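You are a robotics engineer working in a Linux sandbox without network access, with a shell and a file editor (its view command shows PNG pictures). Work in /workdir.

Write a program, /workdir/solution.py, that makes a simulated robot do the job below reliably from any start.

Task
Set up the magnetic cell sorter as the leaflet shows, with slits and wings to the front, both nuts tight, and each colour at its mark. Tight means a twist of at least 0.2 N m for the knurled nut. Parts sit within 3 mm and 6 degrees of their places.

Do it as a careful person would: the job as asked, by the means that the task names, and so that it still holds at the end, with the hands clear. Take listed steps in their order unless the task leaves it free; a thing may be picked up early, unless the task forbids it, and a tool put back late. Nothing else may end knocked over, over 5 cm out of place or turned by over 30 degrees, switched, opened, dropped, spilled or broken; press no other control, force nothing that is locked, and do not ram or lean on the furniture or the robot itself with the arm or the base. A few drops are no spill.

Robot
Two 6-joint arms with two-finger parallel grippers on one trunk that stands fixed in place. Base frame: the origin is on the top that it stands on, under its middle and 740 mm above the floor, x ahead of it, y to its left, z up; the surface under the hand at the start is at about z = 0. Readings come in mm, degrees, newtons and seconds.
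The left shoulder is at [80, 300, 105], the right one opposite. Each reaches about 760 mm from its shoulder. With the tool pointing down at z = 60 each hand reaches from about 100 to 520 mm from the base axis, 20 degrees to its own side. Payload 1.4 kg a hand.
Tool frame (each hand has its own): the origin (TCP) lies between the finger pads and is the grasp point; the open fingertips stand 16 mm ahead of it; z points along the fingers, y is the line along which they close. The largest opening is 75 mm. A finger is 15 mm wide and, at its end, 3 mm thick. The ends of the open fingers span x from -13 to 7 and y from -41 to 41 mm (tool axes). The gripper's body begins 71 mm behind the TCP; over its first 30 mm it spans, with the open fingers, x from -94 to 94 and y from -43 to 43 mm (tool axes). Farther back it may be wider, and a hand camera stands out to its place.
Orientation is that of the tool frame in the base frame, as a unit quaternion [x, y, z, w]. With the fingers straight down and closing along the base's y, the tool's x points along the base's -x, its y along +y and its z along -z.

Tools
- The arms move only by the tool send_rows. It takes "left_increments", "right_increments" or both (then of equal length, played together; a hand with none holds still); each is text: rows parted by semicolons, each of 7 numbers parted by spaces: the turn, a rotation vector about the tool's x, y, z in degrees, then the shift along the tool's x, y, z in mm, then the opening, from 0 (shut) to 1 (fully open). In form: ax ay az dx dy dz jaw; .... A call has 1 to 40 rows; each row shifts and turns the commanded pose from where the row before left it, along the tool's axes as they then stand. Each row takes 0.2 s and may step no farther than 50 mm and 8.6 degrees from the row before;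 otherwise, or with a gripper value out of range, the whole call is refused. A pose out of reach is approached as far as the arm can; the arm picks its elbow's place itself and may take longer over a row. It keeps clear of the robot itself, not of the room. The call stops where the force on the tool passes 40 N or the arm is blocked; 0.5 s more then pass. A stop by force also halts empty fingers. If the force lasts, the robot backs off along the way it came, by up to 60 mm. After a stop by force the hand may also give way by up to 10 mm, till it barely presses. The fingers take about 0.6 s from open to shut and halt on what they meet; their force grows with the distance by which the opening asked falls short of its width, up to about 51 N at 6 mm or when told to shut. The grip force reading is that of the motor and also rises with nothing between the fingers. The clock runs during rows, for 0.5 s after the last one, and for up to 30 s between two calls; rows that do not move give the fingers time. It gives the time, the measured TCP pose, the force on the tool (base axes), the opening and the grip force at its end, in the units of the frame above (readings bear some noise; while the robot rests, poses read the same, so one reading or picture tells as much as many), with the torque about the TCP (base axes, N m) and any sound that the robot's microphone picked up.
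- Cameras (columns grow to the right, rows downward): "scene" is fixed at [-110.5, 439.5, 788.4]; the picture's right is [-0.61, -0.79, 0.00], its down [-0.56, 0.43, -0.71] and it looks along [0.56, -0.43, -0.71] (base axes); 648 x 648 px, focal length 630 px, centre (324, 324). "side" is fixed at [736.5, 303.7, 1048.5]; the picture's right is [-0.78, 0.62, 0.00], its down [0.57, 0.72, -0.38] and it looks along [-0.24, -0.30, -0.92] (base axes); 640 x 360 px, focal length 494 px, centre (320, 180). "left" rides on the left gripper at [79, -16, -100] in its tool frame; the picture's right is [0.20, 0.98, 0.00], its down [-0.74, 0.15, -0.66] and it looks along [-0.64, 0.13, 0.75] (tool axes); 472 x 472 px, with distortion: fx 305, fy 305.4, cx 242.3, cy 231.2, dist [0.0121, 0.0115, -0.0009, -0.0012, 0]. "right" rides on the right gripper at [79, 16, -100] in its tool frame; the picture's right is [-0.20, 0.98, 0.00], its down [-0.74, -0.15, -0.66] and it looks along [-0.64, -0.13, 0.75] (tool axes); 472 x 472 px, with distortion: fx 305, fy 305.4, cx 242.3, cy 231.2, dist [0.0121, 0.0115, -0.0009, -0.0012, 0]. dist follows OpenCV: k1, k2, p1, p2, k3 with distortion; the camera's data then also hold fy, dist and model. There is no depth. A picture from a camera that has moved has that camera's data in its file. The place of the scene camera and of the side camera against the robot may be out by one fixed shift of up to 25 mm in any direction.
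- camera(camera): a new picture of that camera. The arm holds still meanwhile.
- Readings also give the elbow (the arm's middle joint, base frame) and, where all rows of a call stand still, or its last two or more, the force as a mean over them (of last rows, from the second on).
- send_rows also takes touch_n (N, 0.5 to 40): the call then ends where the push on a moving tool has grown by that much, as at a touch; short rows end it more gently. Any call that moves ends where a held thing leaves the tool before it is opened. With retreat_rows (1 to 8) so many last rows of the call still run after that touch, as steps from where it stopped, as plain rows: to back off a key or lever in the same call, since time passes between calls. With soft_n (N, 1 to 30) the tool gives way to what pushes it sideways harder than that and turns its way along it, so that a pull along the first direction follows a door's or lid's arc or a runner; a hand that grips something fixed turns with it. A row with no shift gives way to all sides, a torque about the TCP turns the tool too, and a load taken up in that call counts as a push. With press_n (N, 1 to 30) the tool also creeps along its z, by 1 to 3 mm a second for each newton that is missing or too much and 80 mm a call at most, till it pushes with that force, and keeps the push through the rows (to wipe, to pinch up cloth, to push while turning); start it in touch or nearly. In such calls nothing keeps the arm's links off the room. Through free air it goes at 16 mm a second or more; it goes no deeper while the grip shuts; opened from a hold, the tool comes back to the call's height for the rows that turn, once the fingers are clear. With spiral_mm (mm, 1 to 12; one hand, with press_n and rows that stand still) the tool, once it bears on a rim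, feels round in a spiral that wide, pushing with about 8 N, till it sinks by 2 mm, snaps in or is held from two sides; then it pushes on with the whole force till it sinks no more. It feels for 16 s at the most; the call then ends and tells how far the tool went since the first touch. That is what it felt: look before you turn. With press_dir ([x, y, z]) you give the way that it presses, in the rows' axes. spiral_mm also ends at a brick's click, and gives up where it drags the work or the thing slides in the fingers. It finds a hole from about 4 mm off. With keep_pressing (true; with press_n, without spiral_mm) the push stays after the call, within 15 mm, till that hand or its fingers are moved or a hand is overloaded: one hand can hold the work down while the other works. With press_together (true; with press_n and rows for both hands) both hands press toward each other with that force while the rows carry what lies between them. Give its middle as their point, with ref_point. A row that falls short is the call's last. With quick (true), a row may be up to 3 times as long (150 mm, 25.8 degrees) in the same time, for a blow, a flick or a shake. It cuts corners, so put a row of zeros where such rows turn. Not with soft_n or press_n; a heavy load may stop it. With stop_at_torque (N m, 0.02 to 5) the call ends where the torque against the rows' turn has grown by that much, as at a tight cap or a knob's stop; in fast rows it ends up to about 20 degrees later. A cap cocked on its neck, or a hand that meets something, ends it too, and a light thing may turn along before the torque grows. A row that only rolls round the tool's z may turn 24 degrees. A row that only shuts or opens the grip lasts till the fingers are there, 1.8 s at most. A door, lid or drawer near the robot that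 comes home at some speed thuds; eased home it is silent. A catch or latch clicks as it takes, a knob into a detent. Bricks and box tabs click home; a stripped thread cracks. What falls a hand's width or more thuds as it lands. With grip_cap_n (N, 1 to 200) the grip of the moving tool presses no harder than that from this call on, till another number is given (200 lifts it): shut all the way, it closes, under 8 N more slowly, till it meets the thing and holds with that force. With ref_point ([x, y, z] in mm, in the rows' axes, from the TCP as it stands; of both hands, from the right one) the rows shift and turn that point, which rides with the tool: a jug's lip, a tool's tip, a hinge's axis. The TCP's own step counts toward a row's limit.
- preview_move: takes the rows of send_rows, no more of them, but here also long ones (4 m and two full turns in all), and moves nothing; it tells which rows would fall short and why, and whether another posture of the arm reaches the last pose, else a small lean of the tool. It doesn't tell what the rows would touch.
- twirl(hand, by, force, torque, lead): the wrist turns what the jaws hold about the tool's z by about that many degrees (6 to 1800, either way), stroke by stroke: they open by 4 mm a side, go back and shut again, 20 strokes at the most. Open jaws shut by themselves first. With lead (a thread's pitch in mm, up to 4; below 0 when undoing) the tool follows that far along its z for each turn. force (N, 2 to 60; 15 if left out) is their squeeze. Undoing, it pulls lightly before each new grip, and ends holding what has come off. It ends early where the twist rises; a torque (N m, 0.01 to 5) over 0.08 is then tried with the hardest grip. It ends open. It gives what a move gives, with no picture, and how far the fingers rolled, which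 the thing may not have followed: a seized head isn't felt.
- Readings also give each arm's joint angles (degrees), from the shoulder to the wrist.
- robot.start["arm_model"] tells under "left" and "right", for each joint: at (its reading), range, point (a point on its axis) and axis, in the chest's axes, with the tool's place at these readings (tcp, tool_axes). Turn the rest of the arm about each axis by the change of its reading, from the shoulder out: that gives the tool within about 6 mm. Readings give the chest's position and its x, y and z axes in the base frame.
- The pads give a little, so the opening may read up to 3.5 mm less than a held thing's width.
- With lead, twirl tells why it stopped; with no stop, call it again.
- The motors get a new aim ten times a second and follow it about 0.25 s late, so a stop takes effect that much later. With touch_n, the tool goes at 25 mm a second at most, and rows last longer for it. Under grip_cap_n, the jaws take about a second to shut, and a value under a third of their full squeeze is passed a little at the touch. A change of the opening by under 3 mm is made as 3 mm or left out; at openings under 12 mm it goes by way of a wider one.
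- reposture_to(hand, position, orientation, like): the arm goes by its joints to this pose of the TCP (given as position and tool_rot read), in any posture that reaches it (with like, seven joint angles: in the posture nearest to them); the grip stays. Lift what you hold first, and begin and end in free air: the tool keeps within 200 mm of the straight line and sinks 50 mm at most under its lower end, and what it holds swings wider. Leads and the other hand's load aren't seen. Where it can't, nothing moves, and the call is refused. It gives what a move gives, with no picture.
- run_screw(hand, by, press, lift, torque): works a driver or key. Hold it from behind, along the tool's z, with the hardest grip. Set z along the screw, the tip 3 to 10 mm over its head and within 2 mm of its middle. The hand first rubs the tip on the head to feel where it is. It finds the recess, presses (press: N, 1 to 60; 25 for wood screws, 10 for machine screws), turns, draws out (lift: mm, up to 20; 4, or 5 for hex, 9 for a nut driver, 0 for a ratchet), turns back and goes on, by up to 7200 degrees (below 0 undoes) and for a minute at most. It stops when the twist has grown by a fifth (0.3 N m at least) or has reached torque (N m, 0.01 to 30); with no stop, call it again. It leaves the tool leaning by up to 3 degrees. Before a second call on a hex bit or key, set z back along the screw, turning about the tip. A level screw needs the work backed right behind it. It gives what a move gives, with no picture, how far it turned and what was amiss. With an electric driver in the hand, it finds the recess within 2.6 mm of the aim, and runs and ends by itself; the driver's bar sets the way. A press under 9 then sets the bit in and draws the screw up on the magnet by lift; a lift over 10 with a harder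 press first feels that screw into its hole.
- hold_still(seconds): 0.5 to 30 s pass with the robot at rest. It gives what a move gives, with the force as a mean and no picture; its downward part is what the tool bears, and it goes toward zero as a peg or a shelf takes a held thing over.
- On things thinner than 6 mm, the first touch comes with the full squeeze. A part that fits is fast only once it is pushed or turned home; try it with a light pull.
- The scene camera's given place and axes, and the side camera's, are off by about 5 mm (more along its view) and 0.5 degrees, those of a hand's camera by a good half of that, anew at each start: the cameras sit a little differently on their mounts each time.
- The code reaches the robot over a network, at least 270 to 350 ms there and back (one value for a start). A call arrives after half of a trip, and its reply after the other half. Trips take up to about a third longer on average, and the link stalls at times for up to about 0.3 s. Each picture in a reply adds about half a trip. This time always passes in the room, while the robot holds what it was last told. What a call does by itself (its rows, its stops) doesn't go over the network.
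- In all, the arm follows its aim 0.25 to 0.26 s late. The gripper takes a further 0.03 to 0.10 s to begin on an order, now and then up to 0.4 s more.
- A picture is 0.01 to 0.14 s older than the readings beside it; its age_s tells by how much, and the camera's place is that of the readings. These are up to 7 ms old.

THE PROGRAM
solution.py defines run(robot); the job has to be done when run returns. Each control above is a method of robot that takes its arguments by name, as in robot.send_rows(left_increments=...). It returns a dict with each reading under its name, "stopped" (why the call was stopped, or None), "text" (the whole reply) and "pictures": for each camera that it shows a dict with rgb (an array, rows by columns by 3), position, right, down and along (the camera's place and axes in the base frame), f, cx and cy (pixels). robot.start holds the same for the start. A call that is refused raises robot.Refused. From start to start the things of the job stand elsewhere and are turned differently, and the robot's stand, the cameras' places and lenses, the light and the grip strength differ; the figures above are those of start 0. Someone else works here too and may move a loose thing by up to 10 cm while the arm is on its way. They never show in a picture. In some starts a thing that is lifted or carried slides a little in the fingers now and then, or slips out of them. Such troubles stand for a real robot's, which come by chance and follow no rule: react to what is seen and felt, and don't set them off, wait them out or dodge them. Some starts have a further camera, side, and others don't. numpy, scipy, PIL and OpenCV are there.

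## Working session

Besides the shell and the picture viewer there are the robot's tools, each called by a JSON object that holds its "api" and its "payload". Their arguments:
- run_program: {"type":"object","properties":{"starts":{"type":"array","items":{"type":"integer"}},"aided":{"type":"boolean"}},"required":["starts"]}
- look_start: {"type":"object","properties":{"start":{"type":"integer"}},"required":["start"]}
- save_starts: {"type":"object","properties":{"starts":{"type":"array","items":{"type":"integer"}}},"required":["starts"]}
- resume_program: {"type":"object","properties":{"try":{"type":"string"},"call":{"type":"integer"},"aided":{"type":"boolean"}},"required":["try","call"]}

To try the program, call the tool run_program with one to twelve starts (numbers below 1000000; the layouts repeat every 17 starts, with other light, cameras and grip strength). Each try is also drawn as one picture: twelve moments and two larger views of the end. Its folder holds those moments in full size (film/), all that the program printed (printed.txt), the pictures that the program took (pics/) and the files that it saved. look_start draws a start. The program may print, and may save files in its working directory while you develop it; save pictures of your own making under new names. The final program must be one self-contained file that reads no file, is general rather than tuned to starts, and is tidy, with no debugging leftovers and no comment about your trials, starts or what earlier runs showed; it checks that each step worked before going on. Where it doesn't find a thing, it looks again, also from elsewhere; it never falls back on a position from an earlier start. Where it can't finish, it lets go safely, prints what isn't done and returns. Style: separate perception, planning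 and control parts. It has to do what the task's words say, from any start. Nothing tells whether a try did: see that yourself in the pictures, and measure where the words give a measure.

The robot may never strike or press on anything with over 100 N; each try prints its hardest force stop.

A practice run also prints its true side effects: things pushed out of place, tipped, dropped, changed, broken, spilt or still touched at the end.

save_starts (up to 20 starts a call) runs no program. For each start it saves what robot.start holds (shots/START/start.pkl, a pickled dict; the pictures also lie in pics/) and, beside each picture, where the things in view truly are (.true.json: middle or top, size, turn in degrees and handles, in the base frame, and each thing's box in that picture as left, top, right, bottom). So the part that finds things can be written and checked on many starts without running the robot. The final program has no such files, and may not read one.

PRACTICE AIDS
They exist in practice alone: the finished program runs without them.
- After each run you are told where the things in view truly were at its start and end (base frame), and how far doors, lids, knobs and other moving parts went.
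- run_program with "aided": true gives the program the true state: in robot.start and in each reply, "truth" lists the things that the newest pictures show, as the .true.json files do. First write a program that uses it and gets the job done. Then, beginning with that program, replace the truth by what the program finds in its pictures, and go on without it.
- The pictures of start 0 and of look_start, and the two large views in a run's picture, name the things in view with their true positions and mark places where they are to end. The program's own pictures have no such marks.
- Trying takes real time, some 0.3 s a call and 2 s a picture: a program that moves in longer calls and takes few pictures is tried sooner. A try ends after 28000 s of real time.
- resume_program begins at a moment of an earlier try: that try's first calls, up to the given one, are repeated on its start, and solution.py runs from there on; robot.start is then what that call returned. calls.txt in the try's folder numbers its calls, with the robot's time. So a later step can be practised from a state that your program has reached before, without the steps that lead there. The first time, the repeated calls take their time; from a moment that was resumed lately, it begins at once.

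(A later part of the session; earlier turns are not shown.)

```bash
cd /workdir && cat src/a_kin.py src/b_shape.py src/c_parts.py
```

```text
from contextlib import contextmanager
from functools import cached_property, lru_cache
from itertools import product
from typing import NamedTuple

import cv2
import numpy as np
from scipy.ndimage import map_coordinates
from scipy.optimize import linear_sum_assignment
from scipy.sparse.csgraph import dijkstra
from scipy.spatial import ConvexHull
from scipy.spatial.transform import Rotation as Rot

UP = np.array([0.0, 0.0, 1.0])
HANDS = ("left", "right")


# ---------------------------------------------------------------- geometry

def other_than(hand):
    return HANDS[hand == "left"]


def unit(v):
    v = np.asarray(v, float)
    return v / np.linalg.norm(v, axis=-1, keepdims=True)


def wrap(deg):
    return (deg + 180.0) % 360.0 - 180.0


def axis_rot(axis, deg):
    """Rotation matrices about the coordinate axis 0, 1 or 2."""
    a = np.radians(np.asarray(deg, float))
    i, j = (axis + 1) % 3, (axis + 2) % 3
    R = np.zeros(a.shape + (3, 3))
    R[..., axis, axis] = 1.0
    R[..., i, i] = R[..., j, j] = np.cos(a)
    R[..., j, i] = np.sin(a)
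    R[..., i, j] = -np.sin(a)
    return R


def pose(R=None, p=(0.0, 0.0, 0.0)):
    """Homogeneous transforms; broadcasts over leading axes."""
    R = np.eye(3) if R is None else np.asarray(R, float)
    p = np.asarray(p, float)
    T = np.zeros(np.broadcast_shapes(R.shape[:-2], p.shape[:-1]) + (4, 4))
    T[..., :3, :3] = R
    T[..., :3, 3] = p
    T[..., 3, 3] = 1.0
    return T


def flat_pose(x, y, yaw, z=0.0):
    return pose(axis_rot(2, yaw), (x, y, z))


def inv(T):
    Rt = np.swapaxes(T[..., :3, :3], -1, -2)
    return pose(Rt, -(Rt @ T[..., :3, 3:])[..., 0])


def apply(T, pts):
    return np.asarray(pts, float) @ T[:3, :3].T + T[:3, 3]


def carry(T, pts):
    """A list of points under each of many transforms."""
    return pts @ np.swapaxes(T[..., :3, :3], -1, -2) + T[..., None, :3, 3]


def shifted(T, d):
    T = np.array(T, float)
    T[..., :3, 3] += d
    return T


def rotvec(R):
    return np.degrees(cv2.Rodrigues(np.ascontiguousarray(R[:3, :3]))[0].ravel())


def from_rotvec(deg):
    return cv2.Rodrigues(np.radians(np.asarray(deg, float)))[0]


def twist(v):
    return pose(from_rotvec(v[3:]), v[:3])


def untwist(T):
    return np.concatenate([T[:3, 3], rotvec(T)])


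def adjoint(T):
    """Carries a small motion (mm, degrees) from the frame T to the frame that T is given in."""
    A = np.zeros((6, 6))
    A[:3, :3] = A[3:, 3:] = T[:3, :3]
    x, y, z = np.radians(T[:3, 3])
    A[:3, 3:] = np.array([[0, -z, y], [z, 0, -x], [-y, x, 0]]) @ T[:3, :3]
    return A


def yaw_of(T):
    return float(np.degrees(np.arctan2(T[1, 0] - T[0, 1], T[0, 0] + T[1, 1])))


def read_pose(reply, hand):
    return pose(Rot.from_quat(reply[hand + "_tool_rot"]).as_matrix(), reply[hand + "_position"])


def tool_rot(heading, tilt):
    """Tool axes with level jaws, the fingers leaning from straight down toward the heading."""
    return axis_rot(2, heading) @ axis_rot(1, 180.0 - np.asarray(tilt, float))


def blend(A, B, s):
    return pose(A[:3, :3] @ from_rotvec(s * rotvec(A[:3, :3].T @ B[:3, :3])),
                (1 - s) * A[:3, 3] + s * B[:3, 3])


def planar(P):
    """Places on the table are also written as complex numbers, and turns as those of length one."""
    return P[..., 0] + 1j * P[..., 1]


def spatial(place, z=0.0):
    return np.stack(np.broadcast_arrays(np.real(place), np.imag(place), z), -1)


def lying_at(place, turn):
    return pose(axis_rot(2, np.angle(turn, deg=True)), spatial(place))


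# -------------------------------------------------------------- kinematics

class Kinematics:
    """One arm. Joints: swing, shoulder, elbow, pitch, yaw, roll, in degrees as read."""

    SHOULDER_OUT, UPPER, FORE, FORE_BEND = 20.0, 264.03, 252.24, 13.76
    WRIST, HAND, CRANK = 74.0, 166.3, 44.0
    LOW = np.array([-148.0, -88.0, 22.0, -88.0, 20.0, -118.0])
    HIGH = np.array([173.0, 118.0, 172.0, 88.0, 160.0, 118.0])

    def __init__(self, hand):
        self.sign = 1.0 if hand == "right" else -1.0
        self.root = np.array([60.0, -300.0 * self.sign, 105.0])

    def chain(self, q):
        """Shoulder, elbow, pitch joint and yaw joint as points, and the tool pose."""
        q = np.asarray(q, float)
        swing = axis_rot(2, self.sign * q[..., 0])
        shoulder = self.root + self.SHOULDER_OUT * swing[..., :, 0]
        elbow = shoulder + self.UPPER * (swing @ axis_rot(1, q[..., 1]))[..., :, 2]
        pitch = elbow + self.FORE * (swing @ axis_rot(1, q[..., 1] + q[..., 2] - self.FORE_BEND))[..., :, 2]
        R = swing @ axis_rot(1, q[..., 1] + q[..., 2] + q[..., 3])
        yaw = pitch + self.WRIST * R[..., :, 2]
        R = R @ axis_rot(0, self.sign * (q[..., 4] - 90.0)) @ axis_rot(2, self.sign * q[..., 5])
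        return shoulder, elbow, pitch, yaw, pose(R, yaw + self.HAND * R[..., :, 2] + self.CRANK * R[..., :, 0])

    def forward(self, q):
        return self.chain(q)[4]

    def axes(self, q):
        """A point on each joint's axis, the axes' directions, and the tool pose."""
        shoulder, elbow, pitch, yaw, T = self.chain(q)
        level = axis_rot(2, self.sign * q[0])[:, 1]
        across = np.cross(level, (yaw - pitch) / self.WRIST)
        return (np.array([self.root, shoulder, elbow, pitch, yaw, yaw]),
                np.array([self.sign * UP, level, level, level, self.sign * across, self.sign * T[:3, 2]]), T)

    def gravity(self, q, load=0.0):
        """Torque of the arm's weight and of a load (kg) about each joint, in N m."""
        at, along, T = self.axes(q)
        middles = np.array([(at[1] + at[2]) / 2, (at[2] + at[3]) / 2, (at[3] + 3 * at[4]) / 4,
                            apply(T, (-40.0, 0.0, -106.0)), T[:3, 3]])
        borne = np.array([1.47, 0.98, 0.47, 1.0, load]) * (np.array([1, 2, 3, 5, 5]) >= np.arange(6)[:, None])
        lever = borne @ middles - borne.sum(1)[:, None] * at
        return 9.81e-3 * (lever[:, 0] * along[:, 1] - lever[:, 1] * along[:, 0])

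    def inverse(self, T):
        """Joint angles, and the least room in degrees to a limit (negative: out of reach)."""
        R = T[..., :3, :3]
        w = T[..., :3, 3] - self.HAND * R[..., :, 2] - self.CRANK * R[..., :, 0] - self.root
        swing = np.degrees(np.arctan2(w[..., 1], w[..., 0]))
        L = axis_rot(2, -swing) @ R
        total = np.degrees(np.arctan2(L[..., 0, 2], L[..., 2, 2]))
        total = np.where(total < -45.0, total + 360.0, total)
        yaw = -np.degrees(np.arcsin(np.clip(L[..., 1, 2], -1, 1)))
        roll = np.degrees(np.arctan2(L[..., 1, 0], L[..., 1, 1]))
        r = np.hypot(w[..., 0], w[..., 1]) - self.SHOULDER_OUT - self.WRIST * np.sin(np.radians(total))
        h = w[..., 2] - self.WRIST * np.cos(np.radians(total))
        d = np.hypot(r, h)
        bend = np.arccos(np.clip((d * d - self.UPPER ** 2 - self.FORE ** 2) / (2 * self.UPPER * self.FORE), -1, 1))
        shoulder = np.degrees(np.arctan2(r, h) - np.arctan2(self.FORE * np.sin(bend), self.UPPER + self.FORE * np.cos(bend)))
        elbow = np.degrees(bend) + self.FORE_BEND
        q = np.stack([self.sign * swing, shoulder, elbow, total - shoulder - elbow,
                      90.0 + self.sign * yaw, self.sign * roll], -1)
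        return q, self.room(q)

    def room(self, q):
        return np.minimum(q - self.LOW, self.HIGH - q).min(-1)

    RADII = np.array([50, 55, 42, 42, 42, 42, 50, 45, 40, 40, 40, 40, 42, 38, 42, 33, 33, 48, 48, 30, 22, 22.0])
    STATIC, LIMB, WRIST_ON = slice(0, 6), slice(2, 17), slice(13, None)

    def spheres(self, q):
        """Middles of the spheres (of RADII) that cover the arm from its foot to its fingers, and the tool pose."""
        shoulder, elbow, pitch, yaw, T = self.chain(q)
        level = axis_rot(2, self.sign * np.asarray(q)[..., 0])[..., :, 1]
        bend = elbow + 0.057 * (pitch - elbow) + 0.231 * np.cross(pitch - elbow, level)
        motor = yaw + 68.0 * np.cross(yaw - pitch, level) / self.WRIST
        hand = np.array([(-44, 0, -135), (-44, 0, -100), (-41, -32, -72), (-41, 32, -72), (-12, 0, -20),
                         (35, 9 * self.sign, -121), (86, 17.5 * self.sign, -108)], float)
        points = ([shoulder * (1, 1, 0.35)] + [shoulder + s * (elbow - shoulder) for s in np.linspace(0, 1, 6)]
                  + [bend + s * (pitch - bend) for s in np.linspace(0, 1, 6)] + [yaw, motor])
        return np.concatenate([np.stack(points, -2), carry(T, hand)], -2), T


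# ------------------------------------------------------------ shape models

TONES = {
    "red": (1.0, -0.5, -0.5), "purple": (0.3, -1.0, 0.7), "green": (-0.6, 1.0, -0.4),
    "blue": (-0.9, -0.1, 1.0), "orange": (1.0, -0.1, -0.9), "yellow": (0.6, 0.4, -1.0),
    "brass": (0.7, 0.3, -1.0), "dark": (-0.33, -0.34, -0.33), "light": (0.33, 0.34, 0.33),
    "any": (0.0, 0.0, 0.0),
}


class Shape:
    """Solids for hiding and clearance, and the outlines that a camera sees of them.

    An outline point is a row of: place, tangent, outward direction, tone of the inner side, weight.
    """

    STEP = 2.5

    def __init__(self):
        self.hulls, self.drums, self.cones, self.solids = [], [], [], []
        self.corners, self._ball = np.zeros((0, 3)), None
        self.points, self.front, self.back = np.zeros((0, 13)), np.zeros((0, 3)), np.zeros((0, 3))

    def _add(self, P, along, out, tone, weight, front, back):
        n = len(P)
        full = lambda v: np.broadcast_to(np.asarray(v, float), (n, 3))
        rows = np.hstack([P, full(along), full(out), full(TONES[tone]), np.full((n, 1), weight)])
        self.points = np.vstack([self.points, rows])
        self.front = np.vstack([self.front, full(front)])
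        self.back = np.vstack([self.back, full(back)])

    def line(self, a, b, out, tone, front=(0, 0, 0), back=(0, 0, 0), weight=1.0, trim=1.2):
        """An edge that shows while the face `front` looks at the camera and the face `back` does not."""
        a, b = np.array(a, float), np.array(b, float)
        length = np.linalg.norm(b - a)
        s = np.linspace(trim, length - trim, max(2, int(length / self.STEP)))[:, None]
        self._add(a + s * (b - a) / length, (b - a) / length, out, tone, weight, front, back)

    def patch(self, lo, hi, z, tone, weight=1.0, sides="xXyY"):
        (x0, y0), (x1, y1) = lo, hi
        for side, a, b, out in (("y", (x0, y0), (x1, y0), (0, -1, 0)), ("Y", (x0, y1), (x1, y1), (0, 1, 0)),
                                ("x", (x0, y0), (x0, y1), (-1, 0, 0)), ("X", (x1, y0), (x1, y1), (1, 0, 0))):
            if side in sides:
                self.line((*a, z), (*b, z), out, tone, front=UP, weight=weight)

    def ring(self, x, y, z, r, tone, weight=1.0, front=UP, back=None, out=None):
        """A level circle; `front`, `back` and `out` may be "wall" for the outward radial direction."""
        a = np.linspace(0, 2 * np.pi, max(12, int(4 * np.pi * r / self.STEP)), endpoint=False)
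        radial = np.stack([np.cos(a), np.sin(a), 0 * a], 1)
        pick = lambda v, default: radial if isinstance(v, str) else default if v is None else v
        self._add(radial * r + (x, y, z), np.cross(UP, radial), pick(out, radial), tone, weight,
                  pick(front, (0, 0, 0)), pick(back, (0, 0, 0)))

    def hull(self, corners):
        """A convex solid."""
        self.hulls.append(self._solid(corners))

    def _solid(self, corners):
        planes = np.unique(ConvexHull(corners).equations.round(4), axis=0)
        self.solids.append((np.array(corners, float), planes))
        self.corners = np.vstack([self.corners, corners])
        return planes

    def box(self, lo, hi, tone=None, weight=1.0, foot=1.0, trim=1.2):
        ends = np.array([lo, hi], float)
        self.hull([(x, y, z) for x in ends[:, 0] for y in ends[:, 1] for z in ends[:, 2]])
        if tone is None:
            return
        for k in range(3):
            i, j = (k + 1) % 3, (k + 2) % 3
            for si in (0, 1):
                for sj in (0, 1):
                    a, b = ends.copy()
                    a[i] = b[i] = ends[si, i]
                    a[j] = b[j] = ends[sj, j]
                    ni, nj = np.eye(3)[i] * (2 * si - 1), np.eye(3)[j] * (2 * sj - 1)
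                    w = weight * (foot if min(ni[2], nj[2]) < 0 else 1.0)
                    if w > 0:
                        self.line(a, b, ni + nj, tone, ni, nj, w, trim)
                        self.line(a, b, ni + nj, tone, nj, ni, w, trim)

    def drum(self, x, y, z0, z1, r, tone=None, weight=1.0, top=1.0, foot=1.0):
        """An upright cylinder."""
        self.drums.append((x, y, z0, z1, r))
        self._solid([(x + 1.03 * r * np.cos(a), y + 1.03 * r * np.sin(a), z)
                     for a in np.radians(np.arange(0, 360, 30)) for z in (z0, z1)])
        if tone is None:
            return
        self.cones.append((x, y, z0, z1, r, TONES[tone], weight))
        for z, face, w in ((z1, UP, top), (z0, -UP, foot)):
            if w > 0:
                self.ring(x, y, z, r, tone, weight * w, front=face, back="wall")
                self.ring(x, y, z, r, tone, weight * w, front="wall", back=face, out=face)

    def ball(self):
        """Middle and radius of a sphere round the solids."""
        if self._ball is None:
            middle = (self.corners.min(0) + self.corners.max(0)) / 2
            self._ball = middle, np.linalg.norm(self.corners - middle, axis=1).max()
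        return self._ball

    def skin(self, spacing):
        """Points on the solids' surfaces, about this far apart."""
        found = []
        for corners, _ in self.solids:
            for a, b, c in corners[ConvexHull(corners).simplices]:
                n = int(2 * max(np.linalg.norm(b - a), np.linalg.norm(c - a), np.linalg.norm(c - b)) / spacing) + 1
                i, j = np.nonzero(np.add.outer(np.arange(n + 1), np.arange(n + 1)) <= n)
                found.append(a + np.outer(i, b - a) / n + np.outer(j, c - a) / n)
        points = np.vstack([self.corners] + found)
        return points[np.unique((points / spacing).round(), axis=0, return_index=True)[1]]

    def outline(self, eye):
        """The outline points that face a camera at `eye`, in the shape's frame."""
        view = eye - self.points[:, :3]
        dist = np.linalg.norm(view, axis=1)
        shown = ((view * self.front).sum(1) > 0.06 * dist) | ~self.front.any(1)
        rows = [self.points[shown & ((view * self.back).sum(1) <= 0)]]
        for x, y, z0, z1, r, tone, weight in self.cones:
            d = np.hypot(eye[0] - x, eye[1] - y)
            if d < 2 * r:
                continue
            z = np.linspace(z0 + 1, z1 - 1, max(3, int((z1 - z0) / self.STEP)))
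            for side in (-1, 1):
                a = np.arctan2(eye[1] - y, eye[0] - x) + side * np.arccos(r / d)
                out = np.array([np.cos(a), np.sin(a), 0.0])
                row = np.tile([x + r * out[0], y + r * out[1], 0, *UP, *out, *tone, weight], (len(z), 1))
                row[:, 2] = z
                rows.append(row)
        return np.vstack(rows)

    def hides(self, eye, P, grow=0.0):
        """Which of the points lie behind the shape's solids, seen from `eye`."""
        d = P - eye
        d = np.where(np.abs(d) < 1e-9, 1e-9, d)
        hidden = np.zeros(len(P), bool)
        for planes in self.hulls:
            rate = d @ planes[:, :3].T
            t = (grow - planes[:, 3] - planes[:, :3] @ eye) / np.where(np.abs(rate) < 1e-9, 1e-9, rate)
            hidden |= np.where(rate <= -1e-9, t, 0).max(1) < np.where(rate > -1e-9, t, 1).min(1).clip(max=1)
        a = d[:, 0] ** 2 + d[:, 1] ** 2
        for x, y, z0, z1, r in self.drums:
            b = (d[:, 0] * (x - eye[0]) + d[:, 1] * (y - eye[1])) / a
            q = b * b - ((x - eye[0]) ** 2 + (y - eye[1]) ** 2 - (r + grow) ** 2) / a
            half = np.sqrt(np.maximum(q, 0))
            t0, t1 = (z0 - grow - eye[2]) / d[:, 2], (z1 + grow - eye[2]) / d[:, 2]
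            near, far = np.maximum(b - half, np.minimum(t0, t1)), np.minimum(b + half, np.maximum(t0, t1))
            hidden |= (q > 0) & (near < far) & (near < 1) & (far > 0)
        return hidden

    def distance(self, P):
        """Distance of points from the solids, negative inside."""
        best = np.full(P.shape[:-1], np.inf)
        for planes in self.hulls:
            best = np.minimum(best, (P @ planes[:, :3].T + planes[:, 3]).max(-1))
        for x, y, z0, z1, r in self.drums:
            a, b = np.hypot(P[..., 0] - x, P[..., 1] - y) - r, np.maximum(z0 - P[..., 2], P[..., 2] - z1)
            best = np.minimum(best, np.hypot(np.maximum(a, 0), np.maximum(b, 0)) + np.minimum(np.maximum(a, b), 0))
        return best


# ------------------------------------------------------ the sorter's parts
# Each part's frame has its origin in the middle of its underside, z up and the front toward -y.

COLOURS = ("green", "orange", "blue", "yellow")
PITCH, HOLDER_PITCH = 40.0, 44.0
BASE_TOP, FRAME_TOP, SEAT_Y = 12.0, 18.4, -2.5
BAR_HOLE_Y, BAR_SLOT_Y = 10.0, -3.0
POST_X, POST_Y, POST_SHOULDER, POST_TOP = 98.0, 10.4, 112.0, 154.0
RACK_TOP, BAR_TOP, NUT_TOP, TUBE_TOP, COLUMN_TOP, STRAINER_TOP = 36.0, 30.0, 16.0, 75.0, 94.0, 28.0
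COLUMN_NECK, STRAINER_NECK, TUBE_SEAT, NUT_START = 45.0, 11.3, 5.5, 148.7


def slot_x(index, pitch=PITCH):
    return (index - 1.5) * pitch


def stand_shape(order=COLOURS):
    s = Shape()
    s.order = order
    s.box((-117.3, -56.7, 0), (117.3, 56.7, BASE_TOP), "dark", foot=0)
    for i, colour in enumerate(order):
        s.patch((slot_x(i) - 12.3, -48.1), (slot_x(i) + 12.3, -33.5), BASE_TOP + 0.2, colour)
    for x in (-POST_X, POST_X):
        s.drum(x, POST_Y, BASE_TOP, POST_SHOULDER, 6.9, "any", 0.5, top=0.6, foot=0)
        s.drum(x, POST_Y, POST_SHOULDER, POST_TOP, 3.9, "any", 0.5, top=0, foot=0)
    s.patch((-83.8, -26.1), (83.8, 21.2), FRAME_TOP, "light", 0.5)
    s.patch((-79.8, -22.1), (79.8, 17.2), FRAME_TOP, "dark", 0.5)
    return s


def rack_shape():
    s = Shape()
    s.box((-78.1, -18.6, 0), (78.1, 18.6, RACK_TOP), "red", trim=3)
    for i in range(4):
        s.ring(slot_x(i), 0, RACK_TOP, 6.4, "dark")
    return s


def bar_shape():
    s = Shape()
    s.box((-111.2, -17.3, 0), (111.2, 17.3, BAR_TOP), "purple")
    for x in (-POST_X, POST_X):
        s.ring(x, BAR_HOLE_Y, BAR_TOP, 4.3, "dark")
    for i in range(4):
        s.patch((slot_x(i) - 4.5, BAR_SLOT_Y - 4.5), (slot_x(i) + 4.5, BAR_SLOT_Y + 4.5), BAR_TOP, "dark", sides="xXY")
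    return s


def nut_shape():
    s = Shape()
    s.drum(0, 0, 5.0, NUT_TOP, 12.7, "brass")
    s.drum(0, 0, 0, 5.0, 8.5, "brass", 0.4, top=0)
    s.ring(0, 0, NUT_TOP, 4.0, "dark")
    return s


def tube_shape(colour):
    s = Shape()
    s.drum(0, 0, 41.6, 69.3, 5.9, colour, top=0)
    s.ring(0, 0, 69.3, 5.9, colour, front="wall", out=UP)
    s.drum(0, 0, 0, TUBE_TOP, 5.4)
    return s


def column_shape():
    s = Shape()
    s.drum(0, 0, COLUMN_NECK, COLUMN_TOP - 1.5, 7.8, "any", 0.6, top=0, foot=0.5)
    s.drum(0, 0, COLUMN_TOP - 1.5, COLUMN_TOP, 8.8)
    s.ring(0, 0, COLUMN_TOP - 1.5, 8.8, "dark", 0.6, front="wall", back=-UP, out=-UP)
    s.ring(0, 0, COLUMN_TOP, 8.8, "any", 0.4, front=UP, back="wall")
    s.drum(0, 0, 12.0, COLUMN_NECK, 3.85, "dark", top=0, foot=0)
    s.drum(0, 0, 0.0, 6.0, 1.15, "dark", top=0, foot=0)
    s.hull([(x, y, z) for x in (-1.4, 1.4) for y, z in ((0, 11), (0, COLUMN_NECK), (-19.8, COLUMN_NECK), (-19.8, 23))])
    for side in (-1, 1):
        flank, end = (side, 0, 0), (0, -1, 0)
        for front, back in ((flank, end), (end, flank)):
            s.line((1.4 * side, -19.8, 23), (1.4 * side, -19.8, COLUMN_NECK), (side, -1, 0), "any", front, back, 0.6)
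    return s


def strainer_shape(colour):
    s = Shape()
    s.drum(0, 0, STRAINER_NECK, STRAINER_TOP, 10.8, colour, foot=0.5)
    s.drum(0, 0, 0, STRAINER_NECK, 5.1, colour, 0.5, top=0)
    return s


def holder_shape(y0, y1, top, holes=False):
    s = Shape()
    s.box((-87.8, y0, 0), (87.8, y1, top))
    s.patch((-87.8, y0), (87.8, y1), top, "light")
    for i in range(4 if holes else 0):
        s.ring(slot_x(i, HOLDER_PITCH), 0, top, 6.5, "dark", 2.0)
    return s


def on_leaflet(x, up):
    """A place on the leaflet's face, from its distances along and up that face."""
    return np.array([x, 0.5 * up, 2.5 + 0.866 * up])


def leaflet_shape():
    s = Shape()
    s.STEP = 7.0
    s.hull([(x, y, z) for x in (-209, 209) for y, z in ((0, 0), (0, 2.4), (150.5, 263), (191, 0))])
    face, up, along = np.array([0, -0.866, 0.5]), np.array([0, 0.5, 0.866]), np.array([1.0, 0, 0])
    for (x0, u0), (x1, u1), tone, weight in (((-209, 0), (209, 301), "light", 0.7), ((72, 15), (193, 77), "dark", 2.0)):
        for a, b, out in (((x0, u0), (x1, u0), -up), ((x0, u1), (x1, u1), up),
                          ((x0, u0), (x0, u1), -along), ((x1, u0), (x1, u1), along)):
            s.line(on_leaflet(*a), on_leaflet(*b), out, tone, front=face, weight=weight)
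    return s


# ------------------------------------------------------- the robot's shape

@lru_cache(maxsize=None)
def gripper_shape(width):
    """The gripper's solids and its fingers' outline, in the tool frame."""
    s = Shape()
    s.STEP = 1.5
    knuckle = [(6, 0, -12), (-22, 0, -12), (6, 7.7, -12), (-22, 7.7, -12)]
    tip = knuckle + [(6, 0, 15.3), (-7.5, 0, 15.3), (6, 3, 15.3), (-7.5, 3, 15.3)]
    root = knuckle + [(7, 23, -48), (9, 25, -70), (9, 3, -70), (-64, 3, -70), (-64, 25, -70)]
    for side in (-1, 1):
        at = lambda *points: (np.array(points, float) + (0, width / 2, 0)) * (1, side, 1)
        out = np.array([0.0, side, 0.0])
        s.hull(at(*tip))
        s.hull(at(*root))
        s.line(*at((5.58, 2.84, 15.13), (5.49, 7.66, -11.75)), out, "dark", trim=2)
        s.line(*at((5.49, 7.66, -11.75), (5.95, 21.13, -45)), out, "dark", trim=4)
        s.line(*at((-7.03, -0.28, 15.13), (-57.6, 2.64, -42)), -out, "dark", trim=4)
        s.line(*at((5.58, 0.9, 15.13), (5.58, 1.8, 15.13)), UP, "dark", weight=3, trim=0)
    s.box((-87, -max(45, width / 2 + 33), -90), (5, max(45, width / 2 + 33), -62))
    s.drum(-44, 0, -166, -90, 31)
    return s


@lru_cache(maxsize=None)
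def trunk_shape():
    s = Shape()
    s.drum(0, 0, 0, 45, 60)
    s.box((-160, -45, 0), (40, 45, 700))
    for y in (-300, 300):
        s.box((22, y - 102, 0), (98, y + 102, 6))
    return s


def limb_shape(kin, q):
    """The arm from its foot to the wrist, generously."""
    shoulder, elbow, pitch, yaw, T = kin.chain(q)
    joints = [kin.root * (1, 1, 0), shoulder, elbow, pitch, yaw, apply(T, (-kin.CRANK, 0, -130))]
    ball = 48.0 * unit([(x, y, z) for x in (-1, 0, 1) for y in (-1, 0, 1) for z in (-1, 0, 1) if (x + y + z) % 2])
    s = Shape()
    for a, b in zip(joints, joints[1:]):
        s.hull(np.vstack([a + ball, b + ball]))
    return s
```

```bash
cd /workdir && cat src/d_picture.py; sed -n 1,260p src/e_world.py
```

```text
# ---------------------------------------------------- perception: pictures

HUES = {"red": (-12, 10), "orange": (11, 31), "yellow": (33, 58), "brass": (33, 52),
        "green": (95, 165), "blue": (200, 238), "purple": (248, 290)}


class Picture:
    """An undistorted, white-balanced picture with the camera's stated pose."""

    GREY = 150.0

    def __init__(self, name, data):
        self.name = name
        self.f = np.array([data["f"], data.get("fy", data["f"])], float)
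        self.c = np.array([data["cx"], data["cy"]], float) - 0.5
        axes = np.stack([data["right"], data["down"], data["along"]], 1)
        self.stated = pose(Rot.from_matrix(axes).as_matrix(), data["position"])
        rgb = np.asarray(data["rgb"], np.float32)
        self.size = np.array(rgb.shape[1::-1])
        if data.get("dist") is not None:
            K = np.array([[self.f[0], 0, self.c[0]], [0, self.f[1], self.c[1]], [0, 0, 1]])
            maps = cv2.initUndistortRectifyMap(K, np.asarray(data["dist"], float), None, K,
                                               rgb.shape[1::-1], cv2.CV_32FC1)
            rgb = cv2.remap(rgb, *maps, cv2.INTER_CUBIC, borderMode=cv2.BORDER_REPLICATE)
        self.rgb = rgb
        self._hsv = self._slopes = None

    def project(self, X):
        """Pixels of points given in the camera's frame."""
        return self.c + self.f * X[..., :2] / np.maximum(X[..., 2:], 1e-3)

    def rays(self, uv):
        n = (np.asarray(uv, float) - self.c) / self.f
        return np.concatenate([n, np.ones_like(n[..., :1])], -1)

    def sees(self, X, border=5):
        uv = self.project(X)
        return (X[..., 2] > 20) & (uv >= border).all(-1) & (uv <= self.size - 1 - border).all(-1)

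    def sample(self, uv, image=None):
        """Colours at an array (rows, columns, 2) of pixels."""
        uv = np.asarray(uv, np.float32)
        return cv2.remap(self.rgb if image is None else image, uv[..., 0], uv[..., 1], cv2.INTER_LINEAR,
                         borderMode=cv2.BORDER_REPLICATE)

    def table_colour(self, T):
        """The colour of the bare table top, or None where too little of it shows."""
        grid = np.mgrid[60:800:8, -280:260:8, 0:1].reshape(3, -1).T
        X = apply(inv(T), grid)
        X = X[self.sees(X)]
        if len(X) < 60:
            return None
        rgb = self.sample(self.project(X)[None])[0]
        top = rgb.max(1)
        rgb = rgb[(top > 75) & (top < 240) & (rgb.min(1) > 0.62 * top)]
        return np.median(rgb, 0) if len(rgb) > 40 else None

    def balance(self, grey):
        self.rgb = (self.rgb * (self.GREY / grey)).astype(np.float32)
        self._hsv = self._slopes = None

    def mask(self, colour, least=0.3):
        if self._hsv is None:
            self._hsv = cv2.cvtColor(cv2.GaussianBlur(np.maximum(self.rgb, 0), (0, 0), 0.6), cv2.COLOR_RGB2HSV)
        hue, sat, val = np.moveaxis(self._hsv, -1, 0)
        lo, hi = HUES[colour]
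        return ((hue - lo) % 360 < hi - lo) & (sat > least) & (sat * val > 16)

    def blobs(self, colour, least=0.3, area=6):
        """Pixel lists of the connected patches of a colour."""
        n, labels, stats, _ = cv2.connectedComponentsWithStats(self.mask(colour, least).astype(np.uint8))
        found = []
        for k in np.flatnonzero(stats[1:, 4] >= area) + 1:
            x, y, w, h = stats[k, :4]
            found.append(np.argwhere(labels[y:y + h, x:x + w] == k)[:, ::-1] + (x, y))
        return found

    def normals(self, X, along, out):
        """Pixels and outward picture normals of outline points given in the camera's frame."""
        uv = self.project(X)
        t = self.project(X + 0.5 * along) - uv
        t /= np.linalg.norm(t, axis=1, keepdims=True) + 1e-9
        n = np.stack([t[:, 1], -t[:, 0]], 1)
        return uv, n * np.where(((self.project(X + 0.5 * out) - uv) * n).sum(1) < 0, -1, 1)[:, None]

    def agreement(self, uv, n, tone, shifts):
        """How well the expected colour steps show at the outline points, for each shift of them all."""
        if self._slopes is None:
            smooth = cv2.GaussianBlur(self.rgb, (0, 0), 1.0)
            self._slopes = [cv2.Sobel(smooth, -1, dx, 1 - dx, scale=-0.25) for dx in (1, 0)]
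        at = uv[:, None] + shifts[None]
        drop = sum(self.sample(at, self._slopes[k]) * n[:, k, None, None] for k in (0, 1))
        strength = np.where(tone.any(1)[:, None], (drop * tone[:, None]).sum(-1), np.abs(drop.mean(-1)))
        return strength / (np.abs(strength) + 14.0)

    def edges(self, uv, n, tone, reach):
        """Offset along each normal of the best matching edge, a weight from 0 to 1, and which side is lighter."""
        s = np.arange(-reach - 2, reach + 2.01, 0.5)
        line = uv[:, None] + s[None, :, None] * n[:, None]
        t = np.stack([-n[:, 1], n[:, 0]], 1)[:, None]
        rgb = sum(self.sample(line + k * t) for k in (-1.0, 0.0, 1.0)) / 3
        drop = sum(w * (rgb[:, 4 - k:len(s) - 4 - k] - rgb[:, 4 + k:len(s) - 4 + k])
                   for k, w in ((1, 0.35), (2, 0.45), (3, 0.2)))
        strength = np.where(tone.any(1)[:, None], (drop * tone[:, None]).sum(-1), np.abs(drop).mean(-1))
        s, inner = s[4:-4], strength[:, 1:-1]
        peak = (inner >= strength[:, :-2]) & (inner > strength[:, 2:]) & (inner > 0)
        score = np.where(peak, np.sqrt(np.abs(inner)) * np.exp(-0.5 * (s[1:-1] / (0.8 * reach)) ** 2), 0)
        k, i = score.argmax(1) + 1, np.arange(len(uv))
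        a, b, c = strength[i, k - 1], strength[i, k], strength[i, k + 1]
        offset = s[k] + 0.25 * np.clip((a - c) / np.minimum(a - 2 * b + c, -1e-6), -1, 1)
        weight = np.where(score.max(1) > 0, np.clip((b - 3.0) / 9.0, 0, 1), 0)
        return offset, weight, np.tanh(drop[i, k].mean(-1) / 30.0)


# ----------------------------------------------- perception: the world model

class Belief:
    """A joint Gaussian over small corrections to everything that is estimated."""

    SIZE = 260

    def __init__(self):
        self.P = np.zeros((self.SIZE, self.SIZE))
        self.owners, self.used = [], 0

    def add(self, owner, size):
        block = slice(self.used, self.used + size)
        self.owners.append((owner, block))
        self.used += size
        return block

    def zeros(self):
        return np.zeros((6, self.SIZE))

    def reset(self, block, sigma):
        self.P[block] = self.P[:, block] = 0
        self.widen(block, sigma)

    def widen(self, block, sigma):
        sigma = np.asarray(sigma, float)
        self.P[block, block] += np.diag(sigma ** 2) if sigma.ndim == 1 else sigma

    def replace(self, block, J):
        """The block's error becomes J times the present errors."""
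        self.P[block] = J @ self.P
        self.P[:, block] = self.P @ J.T

    def update(self, measure, H, g):
        """Take in the likelihood exp(g'y - y'Hy/2), where measure() gives y and its Jacobian."""
        done = np.zeros(self.SIZE)
        for _ in range(4):
            y, J = measure()
            PJ = self.P @ J.T
            K = PJ @ np.linalg.inv(np.eye(len(H)) + H @ J @ PJ)
            step = K @ (g - H @ (y - J @ done)) - done
            for owner, block in self.owners:
                owner.correct(step[block])
            done += step
            if np.abs(step).max() < 0.3:
                break
        self.P -= K @ H @ PJ.T
        self.P = (self.P + self.P.T) / 2


class FixedCamera:
    SIGMA = (14, 14, 14, 0.6, 0.6, 0.6)

    def __init__(self, belief, stated):
        self.belief, self.T, self.block = belief, stated, belief.add(self, 6)
        self.forget()

    def forget(self):
        self.belief.reset(self.block, self.SIGMA)

    def correct(self, step):
        self.T = self.T @ twist(step)

    def camera(self):
        J = self.belief.zeros()
        J[:, self.block] = adjoint(self.T)
        return self.T, J


class ArmModel:
    """Where an arm truly is: its readings plus the errors of its foot, its joints and its camera mount.

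    Each joint has five error terms: offset, gain, give under weight, play, and a part that fades with posture.
    """

    MIDDLE = np.array([20.0, 20.0, 85.0, 60.0, 90.0, 0.0])
    USUAL = np.array([[0, 0.3, -1.0, 0.7, -0.2, 0], [0, 0.27, -0.12, 0, -0.1, 0], [0, 0.05, 0.27, 0.38, 0.6, 0],
                      [-0.11, -0.05, -0.02, -0.02, -0.04, -0.03], [0, 0, 0, 0, 0, 0]], float)
    SPREAD = np.array([[0.6, 0.8, 1.2, 1.8, 1.3, 2.4], [0.1, 0.3, 0.3, 0.4, 0.3, 0.1], [0, 0.1, 0.15, 0.3, 0.4, 0.2],
                       [0.04, 0.03, 0.02, 0.03, 0.04, 0.04], [0.04, 0.04, 0.05, 0.07, 0.07, 0.07]], float)
    USUAL_FOOT, FOOT = (3.0, 0.0, -2.0, 0.0, -1.0, 0.0), (7, 3, 2.5, 0.25, 0.35, 0.3)
    MOUNT = (1.5, 1.5, 3.6, 0.25, 0.2, 0.2)
    PLAY = 0.13

    def __init__(self, belief, hand, reading, camera):
        self.belief, self.hand, self.kin = belief, hand, Kinematics(hand)
        root = pose(p=self.kin.root)
        self.foot, self.terms = root @ twist(self.USUAL_FOOT) @ inv(root), self.USUAL.copy()
        self.stated_mount = inv(reading) @ camera
        self.mount = self.stated_mount
        self.q, self.side = self.kin.inverse(reading)[0], np.zeros(6)
        self.width, self.load = 75.0, 0.0
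        self.block = belief.add(self, 42)
        self.fading = slice(self.block.stop - 6, self.block.stop)
        self.forget()

    def forget(self):
        self.belief.reset(self.block, np.concatenate([self.FOOT, self.MOUNT, self.SPREAD.ravel()]))

    def correct(self, step):
        root = pose(p=self.kin.root)
        self.foot = self.foot @ root @ twist(step[:6]) @ inv(root)
        self.mount = self.mount @ twist(step[6:12])
        self.terms += step[12:].reshape(5, 6)

    def side_after(self, path):
        """On which side of its play each joint stands after going through these joint angles."""
        side, q = self.side, self.q
        for to in path:
            side, q = np.clip(side + (to - q) / self.PLAY, -1, 1), to
        return side

    def moved(self, q, side):
        keep = np.exp(-np.linalg.norm(q - self.q) / 25.0)
        self.terms[4] *= keep
        self.belief.P[self.fading] *= keep
        self.belief.P[:, self.fading] *= keep
        self.belief.widen(self.fading, self.SPREAD[4] * np.sqrt(1 - keep ** 2))
        self.q, self.side = q, side

    def factors(self, q, side):
        return np.array([np.ones(6), (q - self.MIDDLE) / 57.3, self.kin.gravity(q, self.load), side, np.ones(6)])

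    def error(self, q, side):
        return (self.terms * self.factors(q, side)).sum(0)

    def true_joints(self):
        return self.q + self.error(self.q, self.side)

    def reading_for(self, q):
        """What the joints read when they truly stand at q."""
        return q - self.error(q - self.terms[0], self.side)

    def pose(self):
        return self.foot @ self.kin.forward(self.true_joints())

    def root(self):
        """Where the arm's upright axis stands on the table."""
        return planar(apply(self.foot, self.kin.root))

    def frame(self):
        """The tool's true pose, and how it moves (in the base frame) with each error."""
        factors = self.factors(self.q, self.side)
        at, along, T = self.kin.axes(self.q + (self.terms * factors).sum(0))
        screws = adjoint(self.foot) @ np.vstack([np.radians(np.cross(at, along)).T, along.T])
        J = self.belief.zeros()
        J[:, self.block] = np.hstack([adjoint(self.foot @ pose(p=self.kin.root)), np.zeros((6, 6))]
                                     + [screws * f for f in factors])
        return self.foot @ T, J

    def camera(self):
        T, J = self.frame()
        J[:, self.block.start + 6:self.block.start + 12] = adjoint(T @ self.mount)
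        return T @ self.mount, J


class Thing:
    """A rigid thing whose pose is given in the frame of its parent: the table (None), a thing or an arm."""

    def __init__(self, belief, kind, shape, colour=None):
        self.belief, self.kind, self.shape, self.colour = belief, kind, shape, colour
        self.name = f"{colour} {kind}" if kind in ("tube", "strainer") else kind
        self.parent = self.local = self.origin = None
        self.seated, self.misses = False, 0
        self.block = belief.add(self, 6)

    @property
    def known(self):
        return self.local is not None

    @property
    def small(self):
        return self.kind in ("tube", "strainer", "nut", "column")

    @property
    def held(self):
        return isinstance(self.parent, ArmModel) or (self.parent is not None and self.parent.held)

    def lineage(self):
        """The things that it rests on, from the table up, and itself."""
        return (self.parent.lineage() if isinstance(self.parent, Thing) else []) + [self]

    def middle(self):
        return apply(self.pose(), self.shape.ball()[0])

    def correct(self, step):
        if self.known and step.any():
            self.local = self.local @ twist(step)

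    def pose(self):
        return self.local if self.parent is None else self.parent.pose() @ self.local

    def frame(self):
        T, J = (np.eye(4), self.belief.zeros()) if self.parent is None else self.parent.frame()
        T = T @ self.local
        J[:, self.block] = adjoint(T)
        return T, J

    def put(self, parent, local, sigma):
        """Start afresh from a pose; sigma is given along the parent's axes."""
        self.parent, self.local = parent, np.array(local, float)
        self.belief.reset(self.block, np.zeros(6))
        self.loosen(sigma)

    def loosen(self, sigma):
        turn = adjoint(pose(self.local[:3, :3].T))
        self.belief.widen(self.block, turn @ np.diag(np.square(sigma, dtype=float)) @ turn.T)

    def hand_to(self, parent):
        """Keep the pose, but from now on move with another parent."""
        T, J = self.frame()
        P, JP = (np.eye(4), self.belief.zeros()) if parent is None else parent.frame()
        self.belief.replace(self.block, adjoint(inv(T)) @ (J - JP))
        self.parent, self.local = parent, inv(P) @ T


def relative(frame, of):
    """The pose of one frame in another, with the Jacobian along its own axes."""
    (C, JC), (T, JT) = frame(), of()
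    return inv(C) @ T, adjoint(inv(T)) @ (JT - JC)


class Fit:
    """A shape's outline matched to the edges of a picture, from a pose A (camera frame) with covariance S."""

    NOISE, NUISANCE = 0.45, np.array([0.15, 0.15, 0.2, 0.35])

    def __init__(self, picture, shape, A, S, shown):
        self.picture, self.shape, self.A, self.shown = picture, shape, A, shown
        self.S = S + np.diag([1e-4] * 6)
        self.start, self.weight = A, np.zeros(0)
        self.quality = self.count = self.share = self.surprise = 0.0
        if self.choose_points():
            doubt = self.doubt(self.S)
            if doubt > 1.3:
                doubt = self.search()
            for reach in [r for r in (9.0, 6.0, 4.0) if r < 3.5 * doubt] + [3.0, 2.0, 2.0]:
                if reach > 2.0 and not self.choose_points():
                    break
                self.refine(reach)

    def choose_points(self):
        points = self.shape.outline(inv(self.A)[:3, 3])
        self.points = points[self.shown(self.A, points[:, :3])]
        self.share = len(self.points) / max(len(points), 1)
        if len(self.points) < 8:
            self.quality = self.count = 0.0
            return False
        self.linearise()
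        return True

    def linearise(self):
        R, P = self.A[:3, :3], self.points
        X = apply(self.A, P[:, :3])
        self.uv, self.n = self.picture.normals(X, P[:, 3:6] @ R.T, P[:, 6:9] @ R.T)
        self.J = self.slopes(X, P[:, :3], self.n)
        self.weight = P[:, 12] * np.clip(Shape.STEP * self.picture.f[0] / X[:, 2] / 3.0, 0.3, 1.3)
```

```bash
cd /workdir && sed -n 261,500p src/e_world.py
```

```text
    def slopes(self, X, P, n):
        """Pixels moved along n for each small motion of the shape."""
        nf = n * self.picture.f
        g = np.column_stack([nf / X[:, 2:], -(nf * X[:, :2]).sum(1) / X[:, 2] ** 2]) @ self.A[:3, :3]
        return np.hstack([g, np.radians(np.cross(P, g))])

    def doubt(self, S):
        return float(np.sqrt(np.percentile(((self.J @ S) * self.J).sum(1), 85)))

    def search(self):
        """Slide the outline over the picture to where it agrees best; gives the doubt that is left, in pixels."""
        middle = np.tile(self.points[:, :3].mean(0), (2, 1))
        J = self.slopes(apply(self.A, middle), middle, np.eye(2))
        spread = J @ self.S @ J.T + 0.5 * np.eye(2)
        radius = min(3.2 * np.sqrt(np.linalg.eigvalsh(spread)[1]), 40.0)
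        steps = np.arange(-16, 17) * max(1.0, radius / 16)
        shifts = np.stack(np.meshgrid(steps, steps), -1).reshape(-1, 2)
        far = ((shifts @ np.linalg.inv(spread)) * shifts).sum(1)
        shifts, far = shifts[far < 11], far[far < 11]
        some = slice(None, None, len(self.uv) // 110 + 1)
        score = self.weight[some] @ self.picture.agreement(self.uv[some], self.n[some], self.points[some, 9:12], shifts)
        gain = self.S @ J.T @ np.linalg.inv(spread)
        self.A = self.A @ twist(gain @ shifts[(score / self.weight[some].sum() - 0.004 * far).argmax()])
        return self.doubt(self.S - gain @ J @ self.S)

    def refine(self, reach):
        self.linearise()
        offset, clear, lighter = self.picture.edges(self.uv, self.n, self.points[:, 9:12], reach)
        J = np.column_stack([self.J, self.n, np.ones(len(offset)), lighter])
        prior = np.zeros((10, 10))
        prior[:6, :6], prior[6:, 6:] = np.linalg.inv(self.S), np.diag(self.NUISANCE ** -2)
        away = np.concatenate([untwist(inv(self.start) @ self.A), np.zeros(4)])
        x = np.zeros(10)
        for scale in (0.6, 0.35, 0.25):
            w = self.weight * clear / (1 + ((offset - J @ x) / (scale * reach)) ** 2) ** 1.5 / self.NOISE ** 2
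            H, g = J.T @ (J * w[:, None]), J.T @ (w * offset)
            x = np.linalg.solve(H + prior, g - prior @ away)
        self.A = self.A @ twist(x[:6])
        self.residual, self.used = offset - J @ x, w
        self.count = self.weight @ (clear * (np.abs(self.residual) < 1.0))
        self.quality = self.count / self.weight.sum()
        self.surprise = float((away + x)[:6] @ prior[:6, :6] @ (away + x)[:6])
        spare = H[:6, 6:] @ np.linalg.inv((H + prior)[6:, 6:])
        self.H = H[:6, :6] - spare @ H[6:, :6]
        self.g = g[:6] - spare @ g[6:] - self.H @ x[:6]

    def verdict(self, small):
        """True where the shape is there, False where it should show but does not, else None."""
        if self.quality > 0.55 and self.count > (7 if small else 25) and self.surprise < 22:
            return True
        if self.share > 0.5 and self.weight.sum() > (9 if small else 40) and (self.quality < 0.4 or self.surprise >= 22):
            return False
        return None

    def score(self):
        """Matched outline less unmatched outline."""
        return self.count * (2 - 1 / self.quality) if self.quality else -np.inf

    def likelihood(self):
        """Information and gradient about the fitted pose, allowing for flaws in the shape."""
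        middle, radius = self.shape.ball()
        flaws = np.diag(np.square([0.12] * 3 + [min(0.4, 12.0 / radius)] * 3))
        depth = (middle - inv(self.A)[:3, 3]) * min(0.02, 0.5 / radius)
        flaws[:3, :3] += np.outer(depth, depth)
        soften = np.linalg.inv(np.eye(6) + self.H @ flaws)
        H = soften @ self.H
        return (H + H.T) / 2, soften @ self.g


class View:
    """A picture, and how the arms stood when it was taken."""

    def __init__(self, picture, stance):
        self.picture, self.name, self.stance, self.T = picture, picture.name, stance, picture.stated
        self.verdict, self.screens = {}, []


class World:
    """The estimate of the arms, the cameras and the things on the table."""

    def __init__(self, start):
        self.belief = belief = Belief()
        pictures = {name: Picture(name, data) for name, data in start["pictures"].items()}
        self.arms = {hand: ArmModel(belief, hand, read_pose(start, hand), pictures[hand].stated) for hand in HANDS}
        self.cameras = {name: self.arms.get(name) or FixedCamera(belief, p.stated) for name, p in pictures.items()}
        self.greys = {}
        self.stand, self.rack = Thing(belief, "stand", stand_shape()), Thing(belief, "rack", rack_shape())
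        self.bar = Thing(belief, "bar", bar_shape())
        self.nuts = [Thing(belief, "nut", nut_shape()) for _ in range(2)]
        self.tubes = [Thing(belief, "tube", tube_shape(c), c) for c in COLOURS]
        self.columns = [Thing(belief, "column", column_shape()) for _ in range(4)]
        self.strainers = [Thing(belief, "strainer", strainer_shape(c), c) for c in COLOURS]
        self.tube_holder = Thing(belief, "tube holder", holder_shape(-18.7, 18.7, 29.1))
        self.column_holder = Thing(belief, "column holder", holder_shape(-14.6, 21.3, 49.2))
        self.spare_holder = Thing(belief, "spare holder", holder_shape(-19.0, 19.0, 16.0, True))
        self.leaflet = Thing(belief, "leaflet", leaflet_shape())
        self.things = [self.stand, self.bar, self.rack, self.column_holder, self.tube_holder, self.spare_holder,
                       *self.tubes, *self.strainers, *self.nuts, *self.columns, self.leaflet]
        self.ground = np.zeros((0, 3))
        self.table = np.array([(x, y, 0.0) for x in (40, 80) for y in (-280, 280)])
        for arm in self.arms.values():
            self.claim(arm.kin.spheres(arm.q)[0], 58.0)
            self.claim([arm.kin.root], 115.0)

    def claim(self, points, margin):
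        """Count the room round these points as part of the work place."""
        ring = margin * axis_rot(2, np.arange(0, 360, 30))[:, :, 0]
        ground = np.vstack([self.ground, (np.asarray(points)[:, None] + ring).reshape(-1, 3)])
        self.ground = ground[ConvexHull(ground[:, :2]).vertices]

    def inland(self, points):
        """How far points lie inside what is known to be table."""
        edge = ConvexHull(self.table[:, :2]).equations
        return -(points[..., :2] @ edge[:, :2].T + edge[:, 2]).max(-1)

    def known(self):
        return [t for t in self.things if t.known]

    def held_by(self, hand):
        return next((t for t in self.things if t.parent is self.arms[hand]), None)

    def view(self, name, data):
        picture = Picture(name, data)
        if name in self.arms:
            arm = self.arms[name]
            arm.moved(arm.kin.inverse(picture.stated @ inv(arm.stated_mount))[0], arm.side)
        view = View(picture, self.stance())
        view.T = self.cameras[name].camera()[0]
        grey = picture.table_colour(view.T)
        if grey is not None:
            self.greys[name] = grey
        picture.balance(self.greys.get(name, np.full(3, Picture.GREY)))
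        return view

    def stance(self):
        return {hand: (arm.q, arm.side, arm.width, arm.load) for hand, arm in self.arms.items()}

    def assume(self, stance):
        for hand, (q, side, width, load) in stance.items():
            arm = self.arms[hand]
            arm.moved(q, side)
            arm.width, arm.load = width, load

    @contextmanager
    def meanwhile(self):
        """For work on earlier views; afterwards the arms' models stand as the arms do."""
        stance = self.stance()
        yield
        self.assume(stance)

    def recall(self, view):
        """Put the arms' models back to how they stood for a view."""
        self.assume(view.stance)
        view.T = self.cameras[view.name].camera()[0]

    def screens(self, view):
        """Everything that can hide something in a view: (thing, shape, pose in the camera's frame)."""
        back = inv(view.T)
        found = [(t, t.shape, back @ t.pose()) for t in self.known()]
        for hand, arm in self.arms.items():
            found.append((arm, gripper_shape(round(arm.width)), back @ arm.pose()))
            if hand != view.name:
                found.append((arm, limb_shape(arm.kin, arm.true_joints()), back @ arm.foot))
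        return [(owner, shape, inv(A), apply(A, shape.ball()[0]), shape.ball()[1]) for owner, shape, A in found]

    @staticmethod
    def clear(picture, screens, X, but=None):
        """Which points (camera frame) lie in the picture with nothing in front of them."""
        ok = picture.sees(X)
        rays, depth = unit(X), np.linalg.norm(X, axis=1)
        for owner, shape, back, middle, radius in screens:
            along = rays @ middle
            near = ok & (middle @ middle - along ** 2 < (radius + 3) ** 2) & (along - radius < depth)
            if owner is not but and near.any():
                ok[near] = ~shape.hides(back[:3, 3], apply(back, X[near]), 1.0)
        return ok

    def shown(self, view, thing, screens):
        return lambda A, P: (self.clear(view.picture, screens, apply(A, P), thing)
                             & ~thing.shape.hides(inv(A)[:3, 3], P, -0.4))

    def fit(self, view, thing, screens, guess=None, sigma=None):
        """Match a thing where it is believed to be, or else at a guessed pose in the base frame."""
        camera = self.cameras[view.name].camera
        A, J = relative(camera, thing.frame if guess is None else lambda: (guess, self.belief.zeros()))
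        S = 2.0 * J @ self.belief.P @ J.T
        if guess is not None:
            turn = adjoint(pose(guess[:3, :3].T))
            S[:2] = S[:, :2] = 0
            S += turn @ np.diag(np.square(sigma, dtype=float)) @ turn.T
        return Fit(view.picture, thing.shape, A, S, self.shown(view, thing, screens))

    def plausible(self, view, thing, fit):
        """Whether a match that was found without the belief's help agrees with it."""
        A, J = relative(self.cameras[view.name].camera, thing.frame)
        H, y = fit.likelihood()[0], untwist(inv(fit.A) @ A)
        return y @ np.linalg.solve(np.eye(6) + 2.0 * H @ J @ self.belief.P @ J.T, H @ y) < 25

    def accept(self, view, thing, fit):
        camera = self.cameras[view.name].camera

        def measure():
            A, J = relative(camera, thing.frame)
            return untwist(inv(fit.A) @ A), J

        self.belief.update(measure, *fit.likelihood())
        view.T = camera()[0]

    def sight_fingers(self, view):
        """The open fingers tell how the hand's camera sits on its mount."""
        arm = self.arms.get(view.name)
        if arm is not None and arm.width > 74:
            A, J = relative(arm.camera, arm.frame)
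            fit = Fit(view.picture, gripper_shape(75), A, 2.0 * J @ self.belief.P @ J.T,
                      lambda A, P: view.picture.sees(apply(A, P)))
            if fit.quality > 0.6:
                self.accept(view, arm, fit)

    def observe(self, view, things):
        """Take in what a view shows of these things; gives for each True (seen), False (not there) or None."""
        self.recall(view)
        verdict, screens = {}, None
        for thing in things:
            if thing.known:
                screens = screens or self.screens(view)
                fit = self.fit(view, thing, screens)
                verdict[thing] = fit.verdict(thing.small)
                if verdict[thing]:
                    before = view.T
                    self.accept(view, thing, fit)
                    screens = screens if np.abs(untwist(inv(before) @ view.T)).max() < 0.3 else None
        return verdict
```

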